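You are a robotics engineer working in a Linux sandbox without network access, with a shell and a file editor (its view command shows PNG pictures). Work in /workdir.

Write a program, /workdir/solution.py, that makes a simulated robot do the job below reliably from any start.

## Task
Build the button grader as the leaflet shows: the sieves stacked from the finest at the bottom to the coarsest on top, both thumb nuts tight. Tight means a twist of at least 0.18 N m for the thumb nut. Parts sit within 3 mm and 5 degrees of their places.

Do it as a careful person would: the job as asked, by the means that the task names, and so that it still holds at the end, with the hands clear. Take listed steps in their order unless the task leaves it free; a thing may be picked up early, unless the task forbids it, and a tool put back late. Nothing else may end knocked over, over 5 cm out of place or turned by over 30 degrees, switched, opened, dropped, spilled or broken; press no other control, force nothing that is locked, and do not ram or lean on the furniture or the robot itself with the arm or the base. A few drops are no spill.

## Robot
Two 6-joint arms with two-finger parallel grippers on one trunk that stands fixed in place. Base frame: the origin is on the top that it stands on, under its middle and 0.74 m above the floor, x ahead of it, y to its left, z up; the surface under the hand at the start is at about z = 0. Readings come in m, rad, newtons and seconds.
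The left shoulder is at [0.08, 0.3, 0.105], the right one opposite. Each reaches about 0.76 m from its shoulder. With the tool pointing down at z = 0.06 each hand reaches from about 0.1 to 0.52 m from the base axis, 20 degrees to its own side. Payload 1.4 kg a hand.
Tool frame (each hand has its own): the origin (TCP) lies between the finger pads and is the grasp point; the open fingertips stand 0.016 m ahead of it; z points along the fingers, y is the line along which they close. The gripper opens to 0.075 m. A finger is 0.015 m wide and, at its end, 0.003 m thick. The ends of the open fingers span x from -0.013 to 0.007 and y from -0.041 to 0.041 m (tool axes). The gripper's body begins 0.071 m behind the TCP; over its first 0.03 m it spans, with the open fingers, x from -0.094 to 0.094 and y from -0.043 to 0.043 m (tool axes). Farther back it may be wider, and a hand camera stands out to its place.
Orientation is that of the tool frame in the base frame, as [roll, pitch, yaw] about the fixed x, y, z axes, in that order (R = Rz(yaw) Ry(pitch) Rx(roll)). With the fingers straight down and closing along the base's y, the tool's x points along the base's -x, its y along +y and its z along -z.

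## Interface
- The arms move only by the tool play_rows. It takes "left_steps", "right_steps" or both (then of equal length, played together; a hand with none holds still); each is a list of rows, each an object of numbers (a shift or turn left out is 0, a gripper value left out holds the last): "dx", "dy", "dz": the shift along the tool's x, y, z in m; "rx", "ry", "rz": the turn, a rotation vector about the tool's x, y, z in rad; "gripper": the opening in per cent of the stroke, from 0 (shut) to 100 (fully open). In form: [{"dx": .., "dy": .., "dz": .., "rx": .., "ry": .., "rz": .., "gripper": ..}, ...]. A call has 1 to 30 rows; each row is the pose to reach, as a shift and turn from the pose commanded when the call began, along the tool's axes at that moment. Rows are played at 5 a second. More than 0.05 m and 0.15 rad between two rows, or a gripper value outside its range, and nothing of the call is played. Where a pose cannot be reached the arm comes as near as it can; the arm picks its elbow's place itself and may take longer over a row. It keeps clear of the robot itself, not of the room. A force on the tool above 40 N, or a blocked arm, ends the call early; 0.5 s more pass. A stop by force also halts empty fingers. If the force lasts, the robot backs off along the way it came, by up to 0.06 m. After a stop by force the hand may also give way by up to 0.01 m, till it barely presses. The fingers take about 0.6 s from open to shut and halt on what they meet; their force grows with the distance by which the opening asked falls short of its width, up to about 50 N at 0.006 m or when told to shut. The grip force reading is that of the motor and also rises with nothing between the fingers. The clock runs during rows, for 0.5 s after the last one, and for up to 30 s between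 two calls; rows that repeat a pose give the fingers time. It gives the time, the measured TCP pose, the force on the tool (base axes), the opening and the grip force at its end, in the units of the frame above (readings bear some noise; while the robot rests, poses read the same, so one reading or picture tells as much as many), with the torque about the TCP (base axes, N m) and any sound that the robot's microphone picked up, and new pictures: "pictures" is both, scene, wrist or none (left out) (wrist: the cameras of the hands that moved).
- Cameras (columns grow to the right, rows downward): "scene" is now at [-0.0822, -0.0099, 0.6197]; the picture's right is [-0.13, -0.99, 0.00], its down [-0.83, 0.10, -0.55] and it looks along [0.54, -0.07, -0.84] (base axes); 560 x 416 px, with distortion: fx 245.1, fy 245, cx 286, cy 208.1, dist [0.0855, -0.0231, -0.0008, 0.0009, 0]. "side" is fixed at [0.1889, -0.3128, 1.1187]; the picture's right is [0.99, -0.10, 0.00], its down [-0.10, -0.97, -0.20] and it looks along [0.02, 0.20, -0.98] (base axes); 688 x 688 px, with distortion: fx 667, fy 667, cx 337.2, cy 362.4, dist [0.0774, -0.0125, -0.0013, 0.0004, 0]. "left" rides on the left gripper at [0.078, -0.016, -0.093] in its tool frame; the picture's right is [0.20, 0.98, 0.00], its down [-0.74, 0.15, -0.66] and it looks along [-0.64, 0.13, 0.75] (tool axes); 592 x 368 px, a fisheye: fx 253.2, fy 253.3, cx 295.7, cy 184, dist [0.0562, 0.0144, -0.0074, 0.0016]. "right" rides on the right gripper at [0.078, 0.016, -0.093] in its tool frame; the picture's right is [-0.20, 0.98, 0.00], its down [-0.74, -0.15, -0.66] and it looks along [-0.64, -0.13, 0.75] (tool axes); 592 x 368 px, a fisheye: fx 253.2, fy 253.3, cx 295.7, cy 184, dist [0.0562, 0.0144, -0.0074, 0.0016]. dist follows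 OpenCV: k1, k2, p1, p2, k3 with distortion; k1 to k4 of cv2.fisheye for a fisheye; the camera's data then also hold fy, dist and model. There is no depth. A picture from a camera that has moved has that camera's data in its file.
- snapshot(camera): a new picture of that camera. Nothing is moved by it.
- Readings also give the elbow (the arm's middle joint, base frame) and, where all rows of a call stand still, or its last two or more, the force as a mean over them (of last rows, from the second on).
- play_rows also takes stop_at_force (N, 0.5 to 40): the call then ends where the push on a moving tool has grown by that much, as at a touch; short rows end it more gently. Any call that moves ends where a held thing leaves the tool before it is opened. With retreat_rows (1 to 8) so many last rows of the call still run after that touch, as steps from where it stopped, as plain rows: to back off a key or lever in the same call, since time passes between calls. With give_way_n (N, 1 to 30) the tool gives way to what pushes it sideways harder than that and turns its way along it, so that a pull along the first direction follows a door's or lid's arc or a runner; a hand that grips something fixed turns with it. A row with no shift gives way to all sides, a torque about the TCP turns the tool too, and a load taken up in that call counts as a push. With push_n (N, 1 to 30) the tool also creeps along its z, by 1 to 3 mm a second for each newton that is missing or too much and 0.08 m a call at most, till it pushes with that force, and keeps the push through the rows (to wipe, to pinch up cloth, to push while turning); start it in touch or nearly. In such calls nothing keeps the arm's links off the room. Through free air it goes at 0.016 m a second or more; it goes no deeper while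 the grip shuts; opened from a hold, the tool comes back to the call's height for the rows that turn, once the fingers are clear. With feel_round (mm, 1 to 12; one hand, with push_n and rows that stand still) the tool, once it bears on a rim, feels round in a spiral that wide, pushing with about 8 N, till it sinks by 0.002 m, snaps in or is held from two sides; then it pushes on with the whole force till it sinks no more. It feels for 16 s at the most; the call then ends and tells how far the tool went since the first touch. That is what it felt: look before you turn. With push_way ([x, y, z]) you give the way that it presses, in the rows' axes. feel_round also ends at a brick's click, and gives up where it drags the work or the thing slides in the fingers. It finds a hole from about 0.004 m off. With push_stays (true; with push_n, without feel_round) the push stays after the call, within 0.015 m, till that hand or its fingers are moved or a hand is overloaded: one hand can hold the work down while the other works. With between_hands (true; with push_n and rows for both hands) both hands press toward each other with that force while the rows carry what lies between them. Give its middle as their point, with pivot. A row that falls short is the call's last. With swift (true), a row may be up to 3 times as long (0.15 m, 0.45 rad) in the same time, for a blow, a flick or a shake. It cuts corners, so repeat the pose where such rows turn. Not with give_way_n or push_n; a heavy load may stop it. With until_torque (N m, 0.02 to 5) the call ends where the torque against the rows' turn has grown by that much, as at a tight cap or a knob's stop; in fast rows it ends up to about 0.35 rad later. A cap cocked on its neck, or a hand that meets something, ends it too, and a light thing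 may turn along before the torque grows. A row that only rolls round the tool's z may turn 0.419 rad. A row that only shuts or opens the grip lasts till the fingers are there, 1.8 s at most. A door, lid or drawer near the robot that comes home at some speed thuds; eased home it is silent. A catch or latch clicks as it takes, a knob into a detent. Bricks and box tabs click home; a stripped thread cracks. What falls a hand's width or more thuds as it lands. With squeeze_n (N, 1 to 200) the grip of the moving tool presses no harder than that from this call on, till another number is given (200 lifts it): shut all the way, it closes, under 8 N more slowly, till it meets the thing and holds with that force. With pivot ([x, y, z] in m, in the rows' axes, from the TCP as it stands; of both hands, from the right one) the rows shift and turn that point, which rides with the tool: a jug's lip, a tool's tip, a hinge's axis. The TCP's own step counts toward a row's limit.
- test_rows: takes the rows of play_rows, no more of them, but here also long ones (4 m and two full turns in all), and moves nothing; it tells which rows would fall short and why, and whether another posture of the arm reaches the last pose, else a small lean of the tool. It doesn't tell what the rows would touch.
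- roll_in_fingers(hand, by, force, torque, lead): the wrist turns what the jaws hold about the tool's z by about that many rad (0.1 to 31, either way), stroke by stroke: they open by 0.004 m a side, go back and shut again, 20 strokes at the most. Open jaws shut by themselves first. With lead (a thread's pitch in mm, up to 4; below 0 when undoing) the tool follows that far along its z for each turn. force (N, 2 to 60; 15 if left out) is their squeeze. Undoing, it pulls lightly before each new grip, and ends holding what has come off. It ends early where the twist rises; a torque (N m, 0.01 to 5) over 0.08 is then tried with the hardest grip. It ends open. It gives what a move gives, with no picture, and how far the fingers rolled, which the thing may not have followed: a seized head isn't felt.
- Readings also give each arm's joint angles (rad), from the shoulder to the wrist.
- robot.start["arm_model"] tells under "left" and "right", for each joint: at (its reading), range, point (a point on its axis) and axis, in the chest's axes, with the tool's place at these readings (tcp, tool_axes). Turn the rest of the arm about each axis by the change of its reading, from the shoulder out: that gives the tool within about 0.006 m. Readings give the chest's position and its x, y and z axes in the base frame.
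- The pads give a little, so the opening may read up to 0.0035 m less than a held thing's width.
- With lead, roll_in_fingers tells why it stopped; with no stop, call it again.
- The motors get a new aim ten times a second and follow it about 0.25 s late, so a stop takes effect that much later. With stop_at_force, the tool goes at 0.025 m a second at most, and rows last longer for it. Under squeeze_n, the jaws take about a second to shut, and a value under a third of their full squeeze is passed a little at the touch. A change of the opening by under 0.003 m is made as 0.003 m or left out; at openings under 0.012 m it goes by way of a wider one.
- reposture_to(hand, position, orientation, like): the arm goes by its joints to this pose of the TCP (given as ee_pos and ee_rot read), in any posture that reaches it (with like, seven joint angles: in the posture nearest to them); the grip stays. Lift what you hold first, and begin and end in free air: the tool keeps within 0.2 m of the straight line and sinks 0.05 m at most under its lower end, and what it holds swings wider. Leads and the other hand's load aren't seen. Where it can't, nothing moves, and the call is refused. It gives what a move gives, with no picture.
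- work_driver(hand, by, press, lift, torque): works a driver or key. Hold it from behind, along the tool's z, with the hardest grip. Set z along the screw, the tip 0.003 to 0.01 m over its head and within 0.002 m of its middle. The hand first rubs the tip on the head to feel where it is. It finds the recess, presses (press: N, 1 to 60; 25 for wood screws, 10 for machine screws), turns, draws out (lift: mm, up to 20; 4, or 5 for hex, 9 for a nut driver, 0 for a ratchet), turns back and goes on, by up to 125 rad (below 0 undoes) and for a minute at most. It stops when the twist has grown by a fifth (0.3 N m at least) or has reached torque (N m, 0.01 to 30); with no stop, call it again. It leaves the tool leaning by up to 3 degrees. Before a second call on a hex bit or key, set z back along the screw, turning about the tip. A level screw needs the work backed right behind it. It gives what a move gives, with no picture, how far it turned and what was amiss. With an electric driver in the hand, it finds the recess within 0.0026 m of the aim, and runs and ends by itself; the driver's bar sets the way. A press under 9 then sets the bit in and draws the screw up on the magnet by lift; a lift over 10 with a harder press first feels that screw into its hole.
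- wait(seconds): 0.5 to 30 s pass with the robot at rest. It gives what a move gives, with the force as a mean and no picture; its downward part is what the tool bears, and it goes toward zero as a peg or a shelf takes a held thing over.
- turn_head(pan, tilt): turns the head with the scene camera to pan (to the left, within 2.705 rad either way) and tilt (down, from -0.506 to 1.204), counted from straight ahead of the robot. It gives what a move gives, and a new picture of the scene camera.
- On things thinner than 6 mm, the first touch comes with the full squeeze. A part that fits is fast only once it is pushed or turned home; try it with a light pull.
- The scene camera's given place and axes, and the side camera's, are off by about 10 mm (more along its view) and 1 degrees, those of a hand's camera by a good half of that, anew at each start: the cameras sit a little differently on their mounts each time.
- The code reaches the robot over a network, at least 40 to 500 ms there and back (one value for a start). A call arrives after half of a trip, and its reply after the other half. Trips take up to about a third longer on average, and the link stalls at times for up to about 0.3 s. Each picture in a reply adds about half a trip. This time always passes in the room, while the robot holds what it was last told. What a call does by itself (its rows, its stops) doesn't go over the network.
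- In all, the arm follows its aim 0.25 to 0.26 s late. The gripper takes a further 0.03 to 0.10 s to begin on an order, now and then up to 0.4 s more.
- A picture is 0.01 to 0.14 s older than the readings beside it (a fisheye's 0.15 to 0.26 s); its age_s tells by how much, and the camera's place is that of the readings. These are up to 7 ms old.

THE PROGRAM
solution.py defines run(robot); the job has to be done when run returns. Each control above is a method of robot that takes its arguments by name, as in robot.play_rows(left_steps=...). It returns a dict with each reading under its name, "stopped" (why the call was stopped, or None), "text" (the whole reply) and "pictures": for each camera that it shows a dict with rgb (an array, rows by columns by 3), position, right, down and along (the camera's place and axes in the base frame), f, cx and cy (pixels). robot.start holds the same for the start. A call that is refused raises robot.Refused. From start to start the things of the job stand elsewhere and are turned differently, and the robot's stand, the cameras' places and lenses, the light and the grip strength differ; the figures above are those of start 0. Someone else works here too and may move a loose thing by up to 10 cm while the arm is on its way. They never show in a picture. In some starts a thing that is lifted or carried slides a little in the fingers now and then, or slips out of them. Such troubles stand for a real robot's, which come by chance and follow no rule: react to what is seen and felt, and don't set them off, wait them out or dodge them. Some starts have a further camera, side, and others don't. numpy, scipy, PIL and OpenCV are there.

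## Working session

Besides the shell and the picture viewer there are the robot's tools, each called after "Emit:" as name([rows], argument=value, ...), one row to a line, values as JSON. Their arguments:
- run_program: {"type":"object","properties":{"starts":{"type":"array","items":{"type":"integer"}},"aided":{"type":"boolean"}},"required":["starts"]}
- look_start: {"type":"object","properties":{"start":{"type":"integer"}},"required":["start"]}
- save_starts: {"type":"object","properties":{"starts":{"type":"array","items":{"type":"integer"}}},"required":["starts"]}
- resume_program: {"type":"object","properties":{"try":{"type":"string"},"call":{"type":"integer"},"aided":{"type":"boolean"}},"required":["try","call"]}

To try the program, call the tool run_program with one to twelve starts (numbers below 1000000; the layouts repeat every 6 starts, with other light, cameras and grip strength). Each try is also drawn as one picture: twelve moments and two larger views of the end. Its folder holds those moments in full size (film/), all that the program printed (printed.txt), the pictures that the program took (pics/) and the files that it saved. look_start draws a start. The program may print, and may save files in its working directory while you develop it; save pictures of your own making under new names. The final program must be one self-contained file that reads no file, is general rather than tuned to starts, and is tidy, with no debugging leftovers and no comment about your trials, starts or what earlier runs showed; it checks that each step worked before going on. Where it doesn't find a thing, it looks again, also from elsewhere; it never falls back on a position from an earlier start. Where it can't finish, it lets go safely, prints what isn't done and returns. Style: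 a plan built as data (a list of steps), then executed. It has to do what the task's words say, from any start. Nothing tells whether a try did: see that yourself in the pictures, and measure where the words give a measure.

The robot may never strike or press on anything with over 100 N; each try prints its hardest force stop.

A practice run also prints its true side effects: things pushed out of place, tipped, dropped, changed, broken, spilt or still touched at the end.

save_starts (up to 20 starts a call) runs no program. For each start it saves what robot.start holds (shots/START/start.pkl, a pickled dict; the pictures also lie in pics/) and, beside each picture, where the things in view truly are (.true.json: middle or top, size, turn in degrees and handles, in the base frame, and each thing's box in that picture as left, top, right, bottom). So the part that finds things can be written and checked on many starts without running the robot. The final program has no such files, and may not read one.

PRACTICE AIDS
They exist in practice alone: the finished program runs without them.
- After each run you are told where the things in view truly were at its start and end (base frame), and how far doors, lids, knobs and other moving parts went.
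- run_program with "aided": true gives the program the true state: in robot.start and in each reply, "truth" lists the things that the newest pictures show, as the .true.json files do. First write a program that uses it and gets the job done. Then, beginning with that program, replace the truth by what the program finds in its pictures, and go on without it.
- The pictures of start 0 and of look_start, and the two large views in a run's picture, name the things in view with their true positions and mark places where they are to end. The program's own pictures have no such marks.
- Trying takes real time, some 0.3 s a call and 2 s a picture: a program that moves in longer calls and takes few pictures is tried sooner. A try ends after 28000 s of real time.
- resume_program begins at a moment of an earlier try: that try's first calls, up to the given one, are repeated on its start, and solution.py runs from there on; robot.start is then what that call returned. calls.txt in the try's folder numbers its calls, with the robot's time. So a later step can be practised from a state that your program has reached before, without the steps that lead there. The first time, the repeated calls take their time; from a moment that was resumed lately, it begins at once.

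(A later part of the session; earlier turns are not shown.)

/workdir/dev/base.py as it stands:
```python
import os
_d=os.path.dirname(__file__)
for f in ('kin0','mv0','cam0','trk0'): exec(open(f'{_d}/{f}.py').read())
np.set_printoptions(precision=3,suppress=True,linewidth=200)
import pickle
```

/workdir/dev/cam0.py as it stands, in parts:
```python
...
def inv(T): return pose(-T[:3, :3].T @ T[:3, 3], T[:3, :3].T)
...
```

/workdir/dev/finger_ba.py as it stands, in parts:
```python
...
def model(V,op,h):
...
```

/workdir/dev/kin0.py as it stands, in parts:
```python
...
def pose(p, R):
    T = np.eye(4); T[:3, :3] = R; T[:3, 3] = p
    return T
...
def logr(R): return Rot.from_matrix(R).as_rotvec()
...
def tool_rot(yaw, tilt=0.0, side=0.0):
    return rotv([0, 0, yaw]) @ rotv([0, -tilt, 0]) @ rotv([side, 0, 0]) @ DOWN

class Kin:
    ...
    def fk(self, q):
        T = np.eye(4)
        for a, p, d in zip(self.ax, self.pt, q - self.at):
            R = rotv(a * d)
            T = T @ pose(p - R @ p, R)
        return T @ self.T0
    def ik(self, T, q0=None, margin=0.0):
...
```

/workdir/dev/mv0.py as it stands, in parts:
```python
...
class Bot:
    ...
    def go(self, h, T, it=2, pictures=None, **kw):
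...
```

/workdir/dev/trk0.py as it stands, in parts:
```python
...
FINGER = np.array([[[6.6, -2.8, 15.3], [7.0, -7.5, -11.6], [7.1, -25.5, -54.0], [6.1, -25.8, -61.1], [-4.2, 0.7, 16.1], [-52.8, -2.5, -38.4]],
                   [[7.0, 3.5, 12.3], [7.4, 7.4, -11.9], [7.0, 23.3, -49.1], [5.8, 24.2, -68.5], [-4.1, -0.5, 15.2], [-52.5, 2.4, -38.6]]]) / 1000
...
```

```bash
cd /workdir
cat dev/kin0.py dev/mv0.py dev/cam0.py > solution.py; cat >> solution.py <<'E'
import pickle
def run(robot):
    b = Bot(robot); h='left'
    K = Kin(robot.start['arm_model'][h], np.array([0,0,0.105]))
    R = np.radians; idx=[0,1,3,4,5,6]
    log=[]
    b.go(h, pose([0.3, 0.25, 0.2], tool_rot(R(-20), R(25))))
    C = pose([0.3, 0.22, 0.2], tool_rot(R(-30), R(25)))
    r = robot.reposture_to(hand=h, position=list(C[:3,3]), orientation=list(Rot.from_matrix(C[:3,:3]).as_euler('xyz')))
    print(r['text'])
    q0,_=K.ik(C, np.array(r[h+'_joint angles'])[idx])
    log.append(('repo',q0,r))
    def play(qs,tag,**kw):
        nonlocal C
        rows=[]
        for q in qs:
            D=inv(C)@K.fk(q); rows.append(dict(zip(['dx','dy','dz','rx','ry','rz'],map(float,np.r_[D[:3,3],logr(D[:3,:3])]))))
        C=K.fk(qs[-1]); r=robot.play_rows(left_steps=rows,**kw); log.append((tag,qs[-1],r))
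    for k in list(range(0,9))+list(range(8,-9,-1))+list(range(-8,1)):
        play([q0+R(0.3)*k],'all')
    r=robot.wait(seconds=3); log.append(('wait',q0,r))
    for s in (1,-1):
        play([q0+s*R(a) for a in (2,4,5,5,5,4,2,0)],'from%d'%s)
        r=robot.wait(seconds=3); log.append(('wait',q0,r))
        play([q0+s*R(a) for a in (2,4,5,5,5,4,3,2.5,2,1.5,1,0.5,0.25,0,0)],'slow%d'%s)
        play([q0+s*R(a) for a in (2,2,-2,-2,1.6,1.6,-1.3,-1.3,1,1,-.8,-.8,.6,.6,-.4,-.4,.2,.2,0,0)],'dith%d'%s)
    pickle.dump((log,robot.start['arm_model'][h]), open('log.pkl', 'wb'))
E
cat > dev/fric.py <<'E'
from base import *
import sys
log,am=pickle.load(open(sys.argv[1]+'/log.pkl','rb')); idx=[0,1,3,4,5,6]
K=Kin(am,np.array([0,0,0.105])); q0=log[0][1]
np.set_printoptions(precision=2)
for k,(tag,q,r) in enumerate(log):
    if tag=='all' and k%2 and len(sys.argv)>2: continue
    qm=np.array(r['left_joint angles'])[idx]
    print(f'{tag:7}',f'{np.degrees(q-q0)[0]:5.1f}',np.degrees(qm-q0),'lag',np.degrees(q-qm),r['left_wrist_force'],r['time'])
E
```

```text
(no output)
```

Emit:
run_program(starts=[0,3])

```text
start 0: the program crashed; ended at 55 s after 43 calls; force stops 0; side effects: none; picture: runs/005_start0/film.png
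truly, at the start (base frame, m): grader base middle [0.27, -0.057, 0.118], turned -90.0 degrees; catch pan middle [0.182, -0.241, 0.013], turned -84.0 degrees; sieve middle [0.368, 0.26, 0.015], turned -117.0 degrees; sieve middle [0.212, -0.414, 0.015], turned -89.0 degrees; sieve middle [0.233, 0.13, 0.015], turned -99.0 degrees; sieve middle [0.381, -0.248, 0.015], turned -93.0 degrees; sieve middle [0.214, 0.289, 0.015], turned -74.0 degrees; sieve middle [0.368, 0.13, 0.015], turned -72.0 degrees; grader lid middle [0.383, -0.391, 0.014], turned -82.0 degrees; clamp bar middle [0.41, -0.058, 0.007], turned -95.0 degrees; rubber washer middle [0.391, 0.391, 0.005], turned -82.0 degrees; rubber washer middle [0.48, -0.417, 0.005], turned -75.0 degrees; thumb nut middle [0.273, 0.393, 0.009], turned -114.0 degrees; thumb nut middle [0.231, -0.505, 0.009], turned -110.0 degrees; leaflet middle [0.569, 0.242, 0.133], turned -88.0 degrees
truly, at the end (base frame, m): grader base middle [0.27, -0.057, 0.118], turned -90.0 degrees; catch pan middle [0.182, -0.241, 0.013], turned -84.0 degrees; sieve middle [0.368, 0.26, 0.015], turned -117.0 degrees; sieve middle [0.212, -0.414, 0.015], turned -89.0 degrees; sieve middle [0.233, 0.13, 0.015], turned -99.0 degrees; sieve middle [0.381, -0.248, 0.015], turned -93.0 degrees; sieve middle [0.214, 0.289, 0.015], turned -74.0 degrees; sieve middle [0.368, 0.13, 0.015], turned -72.0 degrees; grader lid middle [0.383, -0.391, 0.014], turned -82.0 degrees; clamp bar middle [0.41, -0.058, 0.007], turned -95.0 degrees; rubber washer middle [0.391, 0.391, 0.005], turned -82.0 degrees; rubber washer middle [0.48, -0.417, 0.005], turned -75.0 degrees; thumb nut middle [0.273, 0.393, 0.009], turned -114.0 degrees; thumb nut middle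 [0.231, -0.505, 0.009], turned -110.0 degrees; leaflet middle [0.569, 0.242, 0.133], turned -88.0 degrees
left err mm [-3.5  6.1  2.2] deg [0.85 0.75 1.54] None [2.9, -0.1, 5.0] 1.9
left err mm [ 0.4  0.4 -0.6] deg [0.1  0.04 0.07] None [2.7, 0.4, 4.2] 3.1
time: 4.3
left_ee_pos: [0.2963, 0.2247, 0.1956]
left_ee_rot: [3.131, 0.42, 2.644]
left_wrist_force: [-4.1, 2.3, -5.9]
left_torque: [0.07, 0.02, 0.11]
left_opening: 0.075
left_grip_force: 0.0
left_joint angles: [0.291, -0.271, 0.0, 1.785, 1.213, 1.496, -0.188]
left_elbow: [0.0113, 0.315, 0.3591]
right_ee_pos: [0.3989, -0.2928, 0.1221]
right_ee_rot: [3.124, -0.012, 3.131]
right_wrist_force: [0.5, 0.6, 0.6]
right_torque: [-0.04, 0.0, 0.01]
right_opening: 0.075
right_grip_force: 0.2
right_joint angles: [0.01, 0.447, 0.0, 1.29, 1.417, 1.552, 0.019]
right_elbow: [0.194, -0.2991, 0.3431]
chest position: [0.0001, 0.0, 0.105]
chest axes: [[1.0, 0.0, 0.0], [0.0, 1.0, 0.0], [0.0, 0.0, 1.0]]
head pan, tilt: [-0.126, 0.991]
Traceback (most recent call last):
  File "solution.py", line 122, in run
    play([q0+s*R(a) for a in (2,2,-2,-2,1.6,1.6,-1.3,-1.3,1,1,-.8,-.8,.6,.6,-.4,-.4,.2,.2,0,0)],'dith%d'%s)
    ~~~~^^^^^^^^^^^^^^^^^^^^^^^^^^^^^^^^^^^^^^^^^^^^^^^^^^^^^^^^^^^^^^^^^^^^^^^^^^^^^^^^^^^^^^^^^^^^^^^^^^^
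  File "solution.py", line 114, in play
    C=K.fk(qs[-1]); r=robot.play_rows(left_steps=rows,**kw); log.append((tag,qs[-1],r))
                      ~~~~~~~~~~~~~~~^^^^^^^^^^^^^^^^^^^^^^
Refused: row 3 steps farther than a row can; nothing moved

start 3: the program crashed; ended at 46 s after 43 calls; force stops 0; side effects: none; picture: runs/005_start3/film.png
truly, at the start (base frame, m): grader base middle [0.235, -0.069, 0.118], turned -93.0 degrees; catch pan middle [0.207, -0.255, 0.013], turned -96.0 degrees; sieve middle [0.368, 0.26, 0.015], turned -117.0 degrees; sieve middle [0.21, -0.388, 0.015], turned -101.0 degrees; sieve middle [0.233, 0.13, 0.015], turned -99.0 degrees; sieve middle [0.505, -0.119, 0.015], turned -107.0 degrees; sieve middle [0.219, 0.296, 0.015], turned -76.0 degrees; sieve middle [0.373, 0.131, 0.015], turned -76.0 degrees; grader lid middle [0.37, -0.364, 0.014], turned -63.0 degrees; clamp bar middle [0.383, -0.15, 0.007], turned -91.0 degrees; rubber washer middle [0.383, 0.36, 0.005], turned -91.0 degrees; rubber washer middle [0.523, -0.388, 0.005], turned -124.0 degrees; thumb nut middle [0.326, 0.399, 0.009], turned -83.0 degrees; thumb nut middle [0.2, -0.483, 0.009], turned -76.0 degrees; leaflet middle [0.556, 0.263, 0.133], turned -90.0 degrees
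truly, at the end (base frame, m): grader base middle [0.235, -0.069, 0.118], turned -93.0 degrees; catch pan middle [0.207, -0.255, 0.013], turned -96.0 degrees; sieve middle [0.368, 0.26, 0.015], turned -117.0 degrees; sieve middle [0.21, -0.388, 0.015], turned -101.0 degrees; sieve middle [0.233, 0.13, 0.015], turned -99.0 degrees; sieve middle [0.505, -0.119, 0.015], turned -107.0 degrees; sieve middle [0.219, 0.296, 0.015], turned -76.0 degrees; sieve middle [0.373, 0.131, 0.015], turned -76.0 degrees; grader lid middle [0.37, -0.364, 0.014], turned -63.0 degrees; clamp bar middle [0.383, -0.15, 0.007], turned -91.0 degrees; rubber washer middle [0.383, 0.36, 0.005], turned -91.0 degrees; rubber washer middle [0.523, -0.388, 0.005], turned -124.0 degrees; thumb nut middle [0.326, 0.399, 0.009], turned -83.0 degrees; thumb nut middle [0.2, -0.483, 0.009], turned -76.0 degrees; leaflet middle [0.556, 0.263, 0.133], turned -90.0 degrees
left err mm [-2.3  4.7  1.8] deg [0.81 0.65 1.71] None [3.0, 0.8, 4.7] 1.8
left err mm [-0.1  1.4  1.2] deg [0.11 0.22 0.1 ] None [2.5, 1.0, 4.6] 2.9
time: 3.8
left_ee_pos: [0.2953, 0.2256, 0.1974]
left_ee_rot: [3.136, 0.415, 2.651]
left_wrist_force: [-3.7, 1.7, -3.8]
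left_torque: [0.13, 0.1, 0.14]
left_opening: 0.075
left_grip_force: 0.1
left_joint angles: [0.288, -0.267, 0.0, 1.775, 1.227, 1.496, -0.185]
left_elbow: [0.012, 0.3138, 0.36]
right_ee_pos: [0.4004, -0.2927, 0.1221]
right_ee_rot: [3.122, -0.005, 3.133]
right_wrist_force: [-0.7, -0.3, 0.4]
right_torque: [0.02, -0.01, 0.01]
right_opening: 0.075
right_grip_force: 0.1
right_joint angles: [0.009, 0.447, 0.0, 1.288, 1.412, 1.55, 0.017]
right_elbow: [0.1941, -0.299, 0.3429]
chest position: [-0.0, 0.0001, 0.105]
chest axes: [[1.0, 0.0, 0.0], [0.0, 1.0, 0.0], [0.0, 0.0, 1.0]]
head pan, tilt: [-0.103, 0.969]
Traceback (most recent call last):
  File "solution.py", line 122, in run
    play([q0+s*R(a) for a in (2,2,-2,-2,1.6,1.6,-1.3,-1.3,1,1,-.8,-.8,.6,.6,-.4,-.4,.2,.2,0,0)],'dith%d'%s)
    ~~~~^^^^^^^^^^^^^^^^^^^^^^^^^^^^^^^^^^^^^^^^^^^^^^^^^^^^^^^^^^^^^^^^^^^^^^^^^^^^^^^^^^^^^^^^^^^^^^^^^^^
  File "solution.py", line 114, in play
    C=K.fk(qs[-1]); r=robot.play_rows(left_steps=rows,**kw); log.append((tag,qs[-1],r))
                      ~~~~~~~~~~~~~~~^^^^^^^^^^^^^^^^^^^^^^
Refused: row 3 steps farther than a row can; nothing moved
```

```bash
cd /workdir; python3 dev/fric.py $(ls -d runs/*_start0 | tail -1); python3 dev/fric.py $(ls -d runs/*_start3 | tail -1) 1
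```

```text
Traceback (most recent call last):
  File "/workdir/dev/fric.py", line 3, in <module>
    log,am=pickle.load(open(sys.argv[1]+'/log.pkl','rb')); idx=[0,1,3,4,5,6]
                       ~~~~^^^^^^^^^^^^^^^^^^^^^^^^^^^^^
FileNotFoundError: [Errno 2] No such file or directory: 'runs/005_start0/log.pkl'
Traceback (most recent call last):
  File "/workdir/dev/fric.py", line 3, in <module>
    log,am=pickle.load(open(sys.argv[1]+'/log.pkl','rb')); idx=[0,1,3,4,5,6]
                       ~~~~^^^^^^^^^^^^^^^^^^^^^^^^^^^^^
FileNotFoundError: [Errno 2] No such file or directory: 'runs/005_start3/log.pkl'
```

```bash
cd /workdir; sed -i 's/(2,2,-2,-2,1.6,1.6,-1.3,-1.3,1,1,-.8,-.8,.6,.6,-.4,-.4,.2,.2,0,0)/(1.5,1.5,0,-1.4,-1.4,1.2,1.2,-1,-1,.8,.8,-.6,-.6,.4,.4,-.2,-.2,0,0)/; /print(r\[.text.\])/d' solution.py
```

```text
(no output)
```

Emit:
run_program(starts=[0,3], aided=true)

```text
start 0: the program ran to its end; ended at 75 s after 47 calls; force stops 0; side effects: none; picture: runs/006_start0/film.png
truly, at the start (base frame, m): grader base middle [0.27, -0.057, 0.118], turned -90.0 degrees; catch pan middle [0.182, -0.241, 0.013], turned -84.0 degrees; sieve middle [0.368, 0.26, 0.015], turned -117.0 degrees; sieve middle [0.212, -0.414, 0.015], turned -89.0 degrees; sieve middle [0.233, 0.13, 0.015], turned -99.0 degrees; sieve middle [0.381, -0.248, 0.015], turned -93.0 degrees; sieve middle [0.214, 0.289, 0.015], turned -74.0 degrees; sieve middle [0.368, 0.13, 0.015], turned -72.0 degrees; grader lid middle [0.383, -0.391, 0.014], turned -82.0 degrees; clamp bar middle [0.41, -0.058, 0.007], turned -95.0 degrees; rubber washer middle [0.391, 0.391, 0.005], turned -82.0 degrees; rubber washer middle [0.48, -0.417, 0.005], turned -75.0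 degrees; thumb nut middle [0.273, 0.393, 0.009], turned -114.0 degrees; thumb nut middle [0.231, -0.505, 0.009], turned -110.0 degrees; leaflet middle [0.569, 0.242, 0.133], turned -88.0 degrees
truly, at the end (base frame, m): grader base middle [0.27, -0.057, 0.118], turned -90.0 degrees; catch pan middle [0.182, -0.241, 0.013], turned -84.0 degrees; sieve middle [0.368, 0.26, 0.015], turned -117.0 degrees; sieve middle [0.212, -0.414, 0.015], turned -89.0 degrees; sieve middle [0.233, 0.13, 0.015], turned -99.0 degrees; sieve middle [0.381, -0.248, 0.015], turned -93.0 degrees; sieve middle [0.214, 0.289, 0.015], turned -74.0 degrees; sieve middle [0.368, 0.13, 0.015], turned -72.0 degrees; grader lid middle [0.383, -0.391, 0.014], turned -82.0 degrees; clamp bar middle [0.41, -0.058, 0.007], turned -95.0 degrees; rubber washer middle [0.391, 0.391, 0.005], turned -82.0 degrees; rubber washer middle [0.48, -0.417, 0.005], turned -75.0 degrees; thumb nut middle [0.273, 0.393, 0.009], turned -114.0 degrees; thumb nut middle [0.231, -0.505, 0.009], turned -110.0 degrees; leaflet middle [0.569, 0.242, 0.133], turned -88.0 degrees
left err mm [-3.9  6.5  2.4] deg [0.67 0.57 1.66] None [2.4, -0.2, 4.7] 1.9
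left err mm [-0.1  0.3  1.2] deg [ 0.01 -0.23 -0.16] None [1.4, 0.7, 3.9] 3.1

start 3: the program ran to its end; ended at 65 s after 47 calls; force stops 0; side effects: none; picture: runs/006_start3/film.png
truly, at the start (base frame, m): grader base middle [0.235, -0.069, 0.118], turned -93.0 degrees; catch pan middle [0.207, -0.255, 0.013], turned -96.0 degrees; sieve middle [0.368, 0.26, 0.015], turned -117.0 degrees; sieve middle [0.21, -0.388, 0.015], turned -101.0 degrees; sieve middle [0.233, 0.13, 0.015], turned -99.0 degrees; sieve middle [0.505, -0.119, 0.015], turned -107.0 degrees; sieve middle [0.219, 0.296, 0.015], turned -76.0 degrees; sieve middle [0.373, 0.131, 0.015], turned -76.0 degrees; grader lid middle [0.37, -0.364, 0.014], turned -63.0 degrees; clamp bar middle [0.383, -0.15, 0.007], turned -91.0 degrees; rubber washer middle [0.383, 0.36, 0.005], turned -91.0 degrees; rubber washer middle [0.523, -0.388, 0.005], turned -124.0 degrees; thumb nut middle [0.326, 0.399, 0.009], turned -83.0 degrees; thumb nut middle [0.2, -0.483, 0.009], turned -76.0 degrees; leaflet middle [0.556, 0.263, 0.133], turned -90.0 degrees
truly, at the end (base frame, m): grader base middle [0.235, -0.069, 0.118], turned -93.0 degrees; catch pan middle [0.207, -0.255, 0.013], turned -96.0 degrees; sieve middle [0.368, 0.26, 0.015], turned -117.0 degrees; sieve middle [0.21, -0.388, 0.015], turned -101.0 degrees; sieve middle [0.233, 0.13, 0.015], turned -99.0 degrees; sieve middle [0.505, -0.119, 0.015], turned -107.0 degrees; sieve middle [0.219, 0.296, 0.015], turned -76.0 degrees; sieve middle [0.373, 0.131, 0.015], turned -76.0 degrees; grader lid middle [0.37, -0.364, 0.014], turned -63.0 degrees; clamp bar middle [0.383, -0.15, 0.007], turned -91.0 degrees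; rubber washer middle [0.383, 0.36, 0.005], turned -91.0 degrees; rubber washer middle [0.523, -0.388, 0.005], turned -124.0 degrees; thumb nut middle [0.326, 0.399, 0.009], turned -83.0 degrees; thumb nut middle [0.2, -0.483, 0.009], turned -76.0 degrees; leaflet middle [0.556, 0.263, 0.133], turned -90.0 degrees
left err mm [-1.7  4.5  1.1] deg [0.75 0.79 1.78] None [3.6, 0.8, 5.0] 1.8
left err mm [-0.1  0.8  0.6] deg [0.21 0.49 0.21] None [3.5, 0.9, 5.0] 2.9
```

```bash
cd /workdir; python3 dev/fric.py $(ls -d runs/*_start0 | tail -1); python3 dev/fric.py $(ls -d runs/*_start3 | tail -1) 1
```

```text
repo      0.0 [-0.37 -0.45  1.14  0.21  1.1   1.05] lag [ 0.37  0.45 -1.14 -0.21 -1.1  -1.05] [-3.9, 2.1, -5.5] 4.2
all       0.0 [-0.25 -0.45  1.02  0.21  1.1   0.82] lag [ 0.25  0.45 -1.02 -0.21 -1.1  -0.82] [-4.7, 2.3, -5.8] 5.3
all       0.3 [ 0.04 -0.34  1.02  0.21  1.1   0.82] lag [ 0.26  0.64 -0.72  0.09 -0.8  -0.52] [-4.0, 2.1, -4.1] 6.3
all       0.6 [0.32 0.06 1.02 0.33 1.1  0.93] lag [ 0.28  0.54 -0.42  0.27 -0.5  -0.33] [-3.1, 2.7, -5.0] 7.4
all       0.9 [0.44 0.12 1.02 0.33 1.22 0.93] lag [ 0.46  0.78 -0.12  0.57 -0.32 -0.03] [-2.1, 0.9, -1.1] 8.4
all       1.2 [1.01 0.46 1.02 0.33 1.22 0.93] lag [ 0.19  0.74  0.18  0.87 -0.02  0.27] [-2.0, 2.7, -1.6] 9.4
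all       1.5 [1.24 0.64 1.02 0.33 1.22 0.93] lag [0.26 0.86 0.48 1.17 0.28 0.57] [-0.8, 2.1, 1.2] 10.5
all       1.8 [1.53 0.75 1.25 0.33 1.28 1.34] lag [0.27 1.05 0.55 1.47 0.52 0.46] [-0.4, 1.9, 2.3] 11.6
all       2.1 [1.64 1.27 1.54 0.61 1.28 1.34] lag [0.46 0.83 0.56 1.49 0.82 0.76] [0.5, 0.4, 2.0] 12.6
all       2.4 [1.93 1.44 1.54 1.13 1.28 1.51] lag [0.47 0.96 0.86 1.27 1.12 0.89] [0.2, 1.9, 2.8] 13.7
all       2.4 [2.04 1.44 1.65 1.13 1.28 1.51] lag [0.36 0.96 0.75 1.27 1.12 0.89] [0.7, 0.7, 3.1] 14.9
all       2.1 [1.93 1.44 1.65 1.24 1.28 1.51] lag [0.17 0.66 0.45 0.86 0.82 0.59] [-0.2, 0.4, 1.0] 15.9
all       1.8 [1.75 1.44 1.65 1.24 1.28 1.51] lag [0.05 0.36 0.15 0.56 0.52 0.29] [-1.4, 0.1, -1.3] 17.0
all       1.5 [1.81 1.44 1.65 1.24 1.28 1.51] lag [-0.31  0.06 -0.15  0.26  0.22 -0.01] [1.5, 0.8, 1.2] 18.0
all       1.2 [1.75 1.44 1.65 1.24 1.28 1.51] lag [-0.55 -0.24 -0.45 -0.04 -0.08 -0.31] [-1.4, -0.1, -1.5] 19.0
all       0.9 [1.35 1.44 1.65 1.13 1.22 1.45] lag [-0.45 -0.54 -0.75 -0.23 -0.32 -0.55] [0.5, -1.1, -2.4] 20.1
all       0.6 [1.35 1.32 1.54 1.13 1.22 1.45] lag [-0.75 -0.72 -0.94 -0.53 -0.62 -0.85] [0.2, -1.6, -2.7] 21.1
all       0.3 [0.72 1.27 1.54 1.13 1.1  1.05] lag [-0.42 -0.97 -1.24 -0.83 -0.8  -0.75] [-0.3, -2.1, -4.3] 22.1
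all       0.0 [0.32 0.92 1.02 1.13 1.1  0.82] lag [-0.32 -0.92 -1.02 -1.13 -1.1  -0.82] [0.5, -2.4, -2.3] 23.2
all      -0.3 [-0.08  0.87  0.73  1.13  0.82  0.25] lag [-0.22 -1.17 -1.03 -1.43 -1.12 -0.55] [-0.4, -1.9, -3.4] 24.2
all      -0.6 [-0.08  0.52  0.33  1.13  0.82  0.25] lag [-0.52 -1.12 -0.93 -1.73 -1.42 -0.85] [0.2, -1.8, -4.1] 25.2
all      -0.9 [-0.88  0.06  0.33  0.56  0.02 -0.44] lag [-0.02 -0.96 -1.23 -1.46 -0.92 -0.46] [-0.4, -2.4, -3.2] 26.3
all      -1.2 [-1.17  0.06 -0.35  0.44 -0.27 -0.78] lag [-0.03 -1.26 -0.85 -1.64 -0.93 -0.42] [-0.2, -1.1, -4.2] 27.4
all      -1.5 [-1.28 -0.28 -0.58  0.21 -0.5  -0.96] lag [-0.22 -1.22 -0.92 -1.71 -1.   -0.54] [0.6, -1.9, -4.2] 28.5
all      -1.8 [-2.08 -0.85 -0.58 -0.25 -1.02 -1.59] lag [ 0.28 -0.95 -1.22 -1.55 -0.78 -0.21] [-0.1, -1.4, -2.6] 29.6
all      -2.1 [-2.08 -1.14 -0.98 -0.48 -1.07 -1.87] lag [-0.02 -0.96 -1.12 -1.62 -1.03 -0.23] [-0.1, -1.8, -4.0] 30.6
all      -2.4 [-2.08 -1.77 -1.04 -0.93 -1.07 -1.87] lag [-0.32 -0.63 -1.36 -1.47 -1.33 -0.53] [0.2, -2.0, -2.2] 31.8
all      -2.4 [-2.08 -1.83 -1.04 -1.05 -1.07 -1.87] lag [-0.32 -0.57 -1.36 -1.35 -1.33 -0.53] [-1.2, -1.3, -2.0] 32.8
all      -2.1 [-2.08 -1.77 -1.04 -1.05 -1.07 -1.87] lag [-0.02 -0.33 -1.06 -1.05 -1.03 -0.23] [-0.4, -0.9, -1.7] 33.9
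all      -1.8 [-2.08 -1.77 -1.04 -1.05 -1.07 -1.87] lag [ 0.28 -0.03 -0.76 -0.75 -0.73  0.07] [-1.6, -1.0, -3.1] 34.9
all      -1.5 [-1.74 -1.77 -1.04 -1.05 -1.07 -1.87] lag [ 0.24  0.27 -0.46 -0.45 -0.43  0.37] [-1.7, 0.5, -2.2] 36.0
all      -1.2 [-1.85 -1.77 -1.04 -0.93 -1.07 -1.87] lag [ 0.65  0.57 -0.16 -0.27 -0.13  0.67] [-3.9, 0.9, -3.1] 37.0
all      -0.9 [-1.45 -1.54 -1.04 -0.93 -1.07 -1.76] lag [0.55 0.64 0.14 0.03 0.17 0.86] [-0.3, 1.9, -0.5] 38.0
all      -0.6 [-1.45 -1.14 -1.04 -0.93 -1.07 -1.59] lag [0.85 0.54 0.44 0.33 0.47 0.99] [-0.7, 1.7, 0.6] 39.1
all      -0.3 [-0.77 -1.08 -1.04 -0.93 -1.02 -1.07] lag [0.47 0.78 0.74 0.63 0.72 0.77] [1.9, 0.7, 1.9] 40.2
all       0.0 [-0.37 -0.57 -0.87 -0.93 -0.9  -0.84] lag [0.37 0.57 0.87 0.93 0.9  0.84] [1.6, 2.0, 2.9] 41.2
wait      0.0 [-0.37 -0.57 -0.75 -0.93 -0.9  -0.78] lag [0.37 0.57 0.75 0.93 0.9  0.78] [0.2, 2.2, 2.5] 45.0
from1     0.0 [0.84 0.46 1.02 1.64 1.79 1.34] lag [-0.84 -0.46 -1.02 -1.64 -1.79 -1.34] [0.1, -1.8, -1.8] 47.5
wait      0.0 [0.84 0.46 1.02 1.41 1.22 0.82] lag [-0.84 -0.46 -1.02 -1.41 -1.22 -0.82] [-0.4, -2.2, -1.8] 51.3
slow1     0.0 [0.61 0.92 1.25 1.53 1.28 0.93] lag [-0.61 -0.92 -1.25 -1.53 -1.28 -0.93] [-0.4, -2.2, -3.5] 55.1
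dith1     0.0 [0.32 0.12 0.16 0.33 0.3  0.02] lag [-0.32 -0.12 -0.16 -0.33 -0.3  -0.02] [-1.9, 0.3, -2.5] 59.8
from-1    0.0 [-0.19 -0.97 -0.87 -1.16 -1.42 -0.78] lag [0.19 0.97 0.87 1.16 1.42 0.78] [0.9, 2.5, 3.4] 62.3
wait      0.0 [-0.08 -0.85 -0.87 -0.93 -1.02 -0.38] lag [0.08 0.85 0.87 0.93 1.02 0.38] [0.2, 1.2, 2.5] 66.1
slow-1    0.0 [-0.25 -0.68 -0.98 -1.28 -1.19 -0.78] lag [0.25 0.68 0.98 1.28 1.19 0.78] [-0.1, 1.1, 3.0] 69.9
dith-1    0.0 [ 0.04 -0.17  0.45  0.04 -0.21 -0.04] lag [-0.04  0.17 -0.45 -0.04  0.21  0.04] [-2.9, 1.2, -5.2] 74.6
repo      0.0 [-0.38 -0.84  0.63  0.83  1.22  1.33] lag [ 0.38  0.84 -0.63 -0.83 -1.22 -1.33] [-3.5, 1.6, -2.2] 3.8
all       0.3 [-0.21 -0.67  0.63  0.83  1.22  1.04] lag [ 0.51  0.97 -0.33 -0.53 -0.92 -0.74] [-2.6, 3.4, -1.3] 5.5
all       0.9 [0.19 0.08 0.57 0.94 1.22 1.04] lag [ 0.71  0.82  0.33 -0.04 -0.32 -0.14] [-0.9, 1.9, 1.1] 7.2
all       1.5 [0.82 0.65 0.63 0.94 1.27 1.04] lag [0.68 0.85 0.87 0.56 0.23 0.46] [0.4, 1.3, 3.3] 8.9
all       2.1 [1.62 1.17 1.43 1.   1.39 1.15] lag [0.48 0.93 0.67 1.1  0.71 0.95] [0.9, 2.8, 2.3] 10.6
all       2.4 [2.02 1.57 1.72 1.11 1.5  1.33] lag [0.38 0.83 0.68 1.29 0.9  1.07] [0.4, 1.5, 1.9] 12.2
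all       1.8 [1.91 1.57 1.84 1.   1.39 1.33] lag [-0.11  0.23 -0.04  0.8   0.41  0.47] [-1.1, 0.3, -0.2] 13.9
all       1.2 [1.74 1.45 1.84 1.   1.27 1.33] lag [-0.54 -0.25 -0.64  0.2  -0.07 -0.13] [-2.0, -1.1, -3.7] 15.6
all       0.6 [0.94 1.34 1.84 0.94 1.22 1.33] lag [-0.34 -0.74 -1.24 -0.34 -0.62 -0.73] [-1.4, -2.1, -3.6] 17.3
all       0.0 [0.31 1.17 1.15 0.94 0.99 0.75] lag [-0.31 -1.17 -1.15 -0.94 -0.99 -0.75] [0.9, -2.2, -2.8] 18.9
all      -0.6 [-0.1   0.25  0.57  0.71  0.81  0.24] lag [-0.5  -0.85 -1.17 -1.31 -1.41 -0.84] [0.4, -2.5, -2.6] 20.6
all      -1.2 [-0.96  0.13 -0.57  0.54 -0.22 -0.45] lag [-0.24 -1.33 -0.63 -1.74 -0.98 -0.75] [-0.3, -2.5, -3.6] 22.2
all      -1.8 [-1.36 -0.84 -0.74 -0.15 -0.62 -1.08] lag [-0.44 -0.96 -1.06 -1.65 -1.18 -0.72] [-0.3, -2.2, -3.3] 23.9
all      -2.4 [-2.16 -1.24 -1.55 -0.78 -1.42 -1.77] lag [-0.24 -1.16 -0.85 -1.62 -0.98 -0.63] [0.0, -1.7, -3.7] 25.6
all      -2.1 [-2.16 -1.24 -1.55 -0.89 -1.48 -1.77] lag [ 0.06 -0.86 -0.55 -1.21 -0.62 -0.33] [1.4, -1.7, -0.8] 27.2
all      -1.5 [-1.99 -1.24 -1.66 -0.89 -1.48 -1.77] lag [ 0.49 -0.26  0.16 -0.61 -0.02  0.27] [3.5, 0.0, 3.4] 28.9
all      -0.9 [-1.7  -1.13 -1.66 -0.78 -1.42 -1.77] lag [ 0.8   0.23  0.76 -0.12  0.52  0.87] [0.7, 1.0, 3.7] 30.6
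all      -0.3 [-1.07 -1.07 -0.74 -0.78 -1.42 -1.48] lag [0.77 0.77 0.44 0.48 1.12 1.18] [0.1, 1.0, 2.7] 32.2
wait      0.0 [-0.61 -0.67 -0.63 -0.66 -1.19 -0.85] lag [0.61 0.67 0.63 0.66 1.19 0.85] [0.1, 1.8, 3.2] 36.7
from1     0.0 [ 0.42 -0.04  1.43  1.63  1.67  1.44] lag [-0.42  0.04 -1.43 -1.63 -1.67 -1.44] [-0.6, -1.8, -2.3] 38.9
wait      0.0 [ 0.31 -0.04  1.32  1.51  1.22  0.75] lag [-0.31  0.04 -1.32 -1.51 -1.22 -0.75] [-0.9, -1.5, -3.5] 42.6
slow1     0.0 [0.42 0.88 1.43 1.34 1.27 0.81] lag [-0.42 -0.88 -1.43 -1.34 -1.27 -0.81] [0.4, -2.2, -3.9] 46.2
dith1     0.0 [-0.38 -0.27  0.57  0.2   0.18  0.12] lag [ 0.38  0.27 -0.57 -0.2  -0.18 -0.12] [-0.6, 0.1, -1.4] 50.6
from-1    0.0 [-0.38 -0.55 -0.97 -1.35 -1.42 -1.08] lag [0.38 0.55 0.97 1.35 1.42 1.08] [0.1, 2.8, 2.7] 52.9
wait      0.0 [-0.27 -0.55 -0.86 -1.29 -1.08 -0.79] lag [0.27 0.55 0.86 1.29 1.08 0.79] [1.2, 1.7, 2.3] 56.5
slow-1    0.0 [-0.61 -0.84 -0.57 -1.06 -1.31 -1.08] lag [0.61 0.84 0.57 1.06 1.31 1.08] [-0.4, 3.2, 0.9] 60.2
dith-1    0.0 [-0.1   0.13  0.46 -0.26 -0.1  -0.05] lag [ 0.1  -0.13 -0.46  0.26  0.1   0.05] [2.0, -0.2, 0.4] 64.6
```

```bash
cd /workdir
mkdir -p src; cat > src/a_geom.py <<'E'
import cv2
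import numpy as np
from scipy.optimize import least_squares
from scipy.spatial.transform import Rotation

MM = 1e-3
DEG = np.pi / 180
HANDS = ("left", "right")
UP = np.array([0.0, 0.0, 1.0])


class Trouble(Exception):
    """A step did not work."""


# ---------------------------------------------------------------- geometry

def pose(position=(0, 0, 0), rotation=None):
    T = np.eye(4)
    T[:3, 3] = position
    if rotation is not None:
        T[:3, :3] = rotation
    return T


def turn(vector):
    return cv2.Rodrigues(np.array(vector, float))[0]


def turn_of(R):
    return Rotation.from_matrix(R).as_rotvec()


def twist(x):
    return pose(x[:3], turn(x[3:6]))


def twist_of(T):
    return np.r_[T[:3, 3], turn_of(T[:3, :3])]


def inverse(T):
    return pose(-T[:3, :3].T @ T[:3, 3], T[:3, :3].T)


def apply(T, points):
    return np.asarray(points) @ T[:3, :3].T + T[:3, 3]


def shifted(T, by):
    return pose(by) @ T


def raised(T, by):
    return shifted(T, by * UP)


def flat(x, y, z=0.0, yaw=0.0):
    return pose((x, y, z), turn((0, 0, yaw)))


def yaw_of(T):
    return np.arctan2(T[1, 0] - T[0, 1], T[0, 0] + T[1, 1])


def lean_of(T):
    return np.arccos(np.clip(T[2, 2], -1, 1))


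def wrap(angle, period=2 * np.pi):
    return (angle + period / 2) % period - period / 2


def norm(v):
    return np.sqrt((np.asarray(v) ** 2).sum(-1))


def unit(v):
    return v / (norm(v)[..., None] + 1e-12)


def nearest_rotation(M):
    u, _, vt = np.linalg.svd(M)
    return u @ vt


def tool_pose(position, yaw, tilt):
    """Fingers down and leaning by tilt toward the heading yaw; they close along a level line."""
    return pose(position, turn((0, 0, yaw)) @ turn((0, -tilt, 0)) @ np.diag([-1.0, 1.0, -1.0]))


def circle(radius, z, count, phase=0.0):
    a = phase + np.arange(count) * 2 * np.pi / count
    return np.stack([radius * np.cos(a), radius * np.sin(a), np.full(count, z)], 1)


def between(a, b, count):
    return np.linspace(np.asarray(a, float), np.asarray(b, float), count)


E
cat > src/b_arm.py <<'E'
# ---------------------------------------------------------------- the arms

JOINTS = [0, 1, 3, 4, 5, 6]
FRICTION_LAG = np.array([0.4, 0.85, 0.95, 1.3, 1.05, 0.7]) * DEG
FULL_OPENING = 0.075


class Chain:
    """Kinematics of one arm, for many postures at once."""

    def __init__(self, model, chest):
        self.home = np.array(model["at"])[JOINTS]
        self.low, self.high = np.array(model["range"])[JOINTS].T
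        self.points = apply(chest, np.array(model["point"])[JOINTS])
        self.axes = unit(np.array(model["axis"])[JOINTS] @ chest[:3, :3].T)
        self.tool = chest @ pose(model["tcp"], nearest_rotation(np.array(model["tool_axes"]).T))
        self.cross = np.array([np.cross(np.eye(3), a) for a in self.axes])
        self.foot = self.points[0, :2]

    def links(self, q):
        q = np.atleast_2d(q) - self.home
        frames, T = [], np.eye(4)
        for j, K in enumerate(self.cross):
            R = np.eye(3) + np.sin(q[:, j, None, None]) * K + (1 - np.cos(q[:, j, None, None])) * (K @ K)
            step = np.zeros((len(q), 4, 4))
            step[:, :3, :3], step[:, :3, 3], step[:, 3, 3] = R, self.points[j] - R @ self.points[j], 1
            T = T @ step
            frames.append(T)
        return np.stack(frames, 1)

    def forward(self, q):
        T = self.links(q)[:, 5] @ self.tool
        return T[0] if np.ndim(q) == 1 else T

    def jacobian(self, q):
        """Tool poses, and the TCP's shift and turn (base axes) per joint."""
        L = self.links(q)
        T = L[:, 5] @ self.tool
        axes = np.einsum("njab,jb->nja", L[:, :, :3, :3], self.axes)
        points = np.einsum("njab,jb->nja", L[:, :, :3, :3], self.points) + L[:, :, :3, 3]
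        return T, np.concatenate([np.cross(axes, T[:, None, :3, 3] - points), axes], 2).transpose(0, 2, 1)

    def seed(self, T):
        away = T[:, :2, 3] - self.foot
        heading = np.arctan2(away[:, 1], away[:, 0])
        q = np.tile([0.0, 0.2, 1.5, 1.1, np.pi / 2, 0.0], (len(T), 1))
        q[:, 0] = heading * np.sign(self.axes[0, 2])
        roll = wrap(np.arctan2(-T[:, 0, 1], T[:, 1, 1]) - heading)
        q[:, 5] = np.clip(roll * np.sign(self.axes[5, 2]), -2.0, 2.0)
        return q

    def solve(self, targets, seed=None):
        """Joint angles for tool poses, and how far inside the joints' ranges each lies (below 0: out of reach)."""
        T = np.reshape(targets, (-1, 4, 4))
        q = self.seed(T) if seed is None else np.tile(seed, (len(T), 1))
        weight = np.r_[1, 1, 1, 0.25, 0.25, 0.25]
        for _ in range(25):
            F, J = self.jacobian(q)
            error = np.hstack([T[:, :3, 3] - F[:, :3, 3], turn_of(T[:, :3, :3] @ F[:, :3, :3].transpose(0, 2, 1))])
            error, J = error * weight, J * weight[:, None]
            if np.abs(error).max() < 1e-6:
                break
            Jt = J.transpose(0, 2, 1)
            step = np.linalg.solve(Jt @ J + 1e-5 * np.eye(6), Jt @ error[..., None])[..., 0]
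            q = np.clip(q + step / np.maximum(1, np.abs(step).max(1, keepdims=True) / 0.4), self.low - 0.3, self.high + 0.3)
        room = np.where(norm(error) < 2e-4, np.minimum(q - self.low, self.high - q).min(1), -1.0)
        return (q[0], room[0]) if np.ndim(targets) == 2 else (q, room)


class Arm:
    """One arm: its readings, its calibration, and rows that make up for the joints' friction."""

    def __init__(self, name, start):
        self.name = name
        self.side = 1 if name == "left" else -1
        self.chain = Chain(start["arm_model"][name], pose(start["chest position"], np.array(start["chest axes"]).T))
        self.offset = np.zeros(6)
        self.play = np.zeros(6)
        self.lag = np.zeros(6)
        along, right = unit(np.array([-0.643, 0.133 * self.side, 0.754])), np.array([0.203 * self.side, 0.979, 0.0])
        self.mount = pose((0.0775, -0.016 * self.side, -0.0935),
                          nearest_rotation(np.column_stack([right, np.cross(along, right), along])))
        self.held = None
        self.motors = None
        self.read(start)

    def read(self, reply):
        name = self.name
        T = pose(reply[name + "_ee_pos"], Rotation.from_euler("xyz", reply[name + "_ee_rot"]).as_matrix())
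        self.motors = self.chain.solve(T, np.array(reply[name + "_joint angles"])[JOINTS])[0]
        self.opening = reply[name + "_opening"]
        self.force = np.array(reply[name + "_wrist_force"])
        self.torque = np.array(reply[name + "_torque"])

    @property
    def error(self):
        return self.offset + self.play

    @property
    def joints(self):
        return self.motors + self.error

    @property
    def tool(self):
        return self.chain.forward(self.joints)

    def reach(self, targets, near=False):
        """True joint angles for tool poses, and the room that the motors have left there."""
        q, room = self.chain.solve(targets, self.joints if near else None)
        motors = q - self.error
        return q, np.where(room > -1, np.minimum(motors - self.chain.low, self.chain.high - motors).min(-1), -1.0)

    def aims(self, path, slack=0.06 * DEG):
        """Motor aims that lead each joint along the path by its friction lag."""
        aims, lag, last = [], self.lag.copy(), self.joints
        for q in path:
            way = np.where(np.abs(q - last) > slack, np.sign(q - last), 0)
            lag = np.where(way == 0, lag, way * np.maximum(FRICTION_LAG, way * lag))
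            last = np.where(way == 0, last, q)
            aims.append(np.clip(last - self.error + lag, self.chain.low + 0.002, self.chain.high - 0.002))
        return np.array(aims)

    def rows(self, aims, openings=None):
        start = inverse(self.chain.forward(self.motors + self.lag))
        rows = [dict(zip(("dx", "dy", "dz", "rx", "ry", "rz"), map(float, twist_of(start @ T))))
                for T in self.chain.forward(aims)]
        if openings is not None:
            for row, opening in zip(rows, np.broadcast_to(openings, len(rows))):
                row["gripper"] = float(np.clip(100 * opening / FULL_OPENING, 0, 100))
        return rows

    def spans(self, path):
        """The length of each leg of a joint path, in rows at full speed."""
        T = self.chain.forward(np.asarray(path))
        angles = norm(turn_of(T[1:, :3, :3] @ T[:-1, :3, :3].transpose(0, 2, 1)))
        return np.max([norm(np.diff(T[:, :3, 3], axis=0)) / 0.032, angles / 0.095,
                       np.abs(np.diff(path, axis=0)).max(1) / 0.12], axis=0)

    def timed(self, path, speed=1.0):
        """A joint path cut into rows, eased in and out."""
        path = np.vstack([self.joints, path])
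        fine = np.vstack([between(a, b, 9)[:-1] for a, b in zip(path, path[1:])] + [path[-1]])
        length = np.r_[0, np.cumsum(self.spans(fine) + 1e-9)] / speed
        count = int(np.ceil(length[-1] + min(2.0, 2 * length[-1])))
        pace = np.minimum(1.0, (1 + np.minimum(np.arange(count), np.arange(count)[::-1])) / 3)
        at = np.cumsum(pace) / pace.sum() * length[-1]
        return np.stack([np.interp(at, length, fine[:, j]) for j in range(6)], 1)


class Body:
    """The robot: plays joint paths and keeps the readings."""

    def __init__(self, robot):
        self.robot = robot
        self.arms = {name: Arm(name, robot.start) for name in HANDS}
        self.on_move = lambda arm, travel: None
        self.stopped = None

    def take(self, reply, aims=None):
        self.stopped = reply.get("stopped")
        for name, arm in self.arms.items():
            if name + "_ee_pos" not in reply:
                continue
            before, aim = arm.motors, arm.motors + arm.lag
            arm.read(reply)
            travel = np.abs(arm.motors - before)
            if aims and name in aims:
                aim = aims[name][-1]
                travel = np.abs(np.diff(np.vstack([before, aims[name][:-1] - arm.lag, arm.motors]), axis=0)).sum(0)
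            arm.lag = np.zeros(6) if self.stopped and aims and name in aims else aim - arm.motors
            self.on_move(arm, travel)
        return reply

    def play(self, aims, openings=None, **options):
        """Play motor aims, given by hand, in as many calls as they need."""
        count = max(len(a) for a in aims.values())
        aims = {name: np.vstack([a] + [a[-1]] * (count - len(a))) for name, a in aims.items()}
        openings = None if openings is None else np.broadcast_to(openings, count)
        for part in np.array_split(np.arange(count), -(-count // 30)):
            now = {name: a[part] for name, a in aims.items()}
            steps = {name + "_steps": self.arms[name].rows(a, None if openings is None else openings[part])
                     for name, a in now.items()}
            self.take(self.robot.play_rows(**steps, **options), now)
            if self.stopped:
                break

    def follow(self, arm, path, speed=1.0, opening=None, **options):
        self.play({arm.name: arm.aims(arm.timed(path, speed))}, opening, **options)

    def grip(self, arm, opening, rows=4, **options):
        self.play({arm.name: np.tile(arm.motors + arm.lag, (rows, 1))}, opening, **options)

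    def line(self, arm, target, speed=0.5, opening=None, **options):
        """Move the tool straight to a pose."""
        start = arm.tool
        x = twist_of(inverse(start) @ target)
        count = int(2 + norm(x[:3]) / 0.015 + norm(x[3:]) / 0.1)
        path, room = arm.reach(np.array([start @ twist(x * t) for t in np.linspace(0, 1, count)[1:]]), near=True)
        if room.min() < -2 * DEG:
            raise Trouble(f"the {arm.name} hand cannot reach that far")
        self.follow(arm, path, speed, opening, **options)

    def settle(self, arm, target, within=1.0 * MM, angle=0.8 * DEG, tries=6, point=(0, 0, 0)):
        """Nudge the joints until a point of the tool rests at its target; tells whether it does."""
        for attempt in range(tries + 1):
            T = arm.tool
            miss = apply(target, point) - apply(T, point)
            if norm(miss * (1, 1, 0.6)) < within and norm(turn_of(target[:3, :3] @ T[:3, :3].T)) < angle:
                return True
            if attempt < tries:
                q = arm.reach(target, near=True)[0]
                self.play({arm.name: arm.aims(arm.timed([q], 0.5), slack=0.1 * DEG)})
        return False


E
cat > src/z_exp.py <<'E'
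import pickle
def run(robot):
    b = Body(robot); arm=b.arms['left']; rng=np.random.default_rng(0)
    np.set_printoptions(precision=2,suppress=True,linewidth=200)
    def err(T): 
        C=arm.tool; return np.r_[(C[:3,3]-T[:3,3])*1000, turn_of(C[:3,:3]@T[:3,:3].T)/DEG]
    log=[]
    for k in range(14):
        T=tool_pose([0.27+rng.uniform(-.03,.03),0.12+rng.uniform(-.03,.03),0.22+rng.uniform(-.02,.02)],rng.uniform(-1,-.3),30*DEG)
        q,room=arm.reach(T); b.follow(arm,[q]); e=[err(T)]
        for i in range(6):
            l0=arm.lag.copy(); m0=arm.motors.copy(); q=arm.reach(T,True)[0]; a=arm.aims([q],0.1*DEG)
            b.play({'left':a}); e.append(err(T)); log.append((q-m0,l0,a[-1]-m0,arm.motors-m0))
        T2=raised(T,-0.01); b.line(arm,T2,0.2); e2=err(T2)
        print([round(float(norm(x[:3])),1) for x in e], e[-1][3:], 'down',e2)
    pickle.dump(log,open('log.pkl','wb'))
E
cat src/a_geom.py src/b_arm.py src/z_exp.py > solution.py
```

```text
(no output)
```

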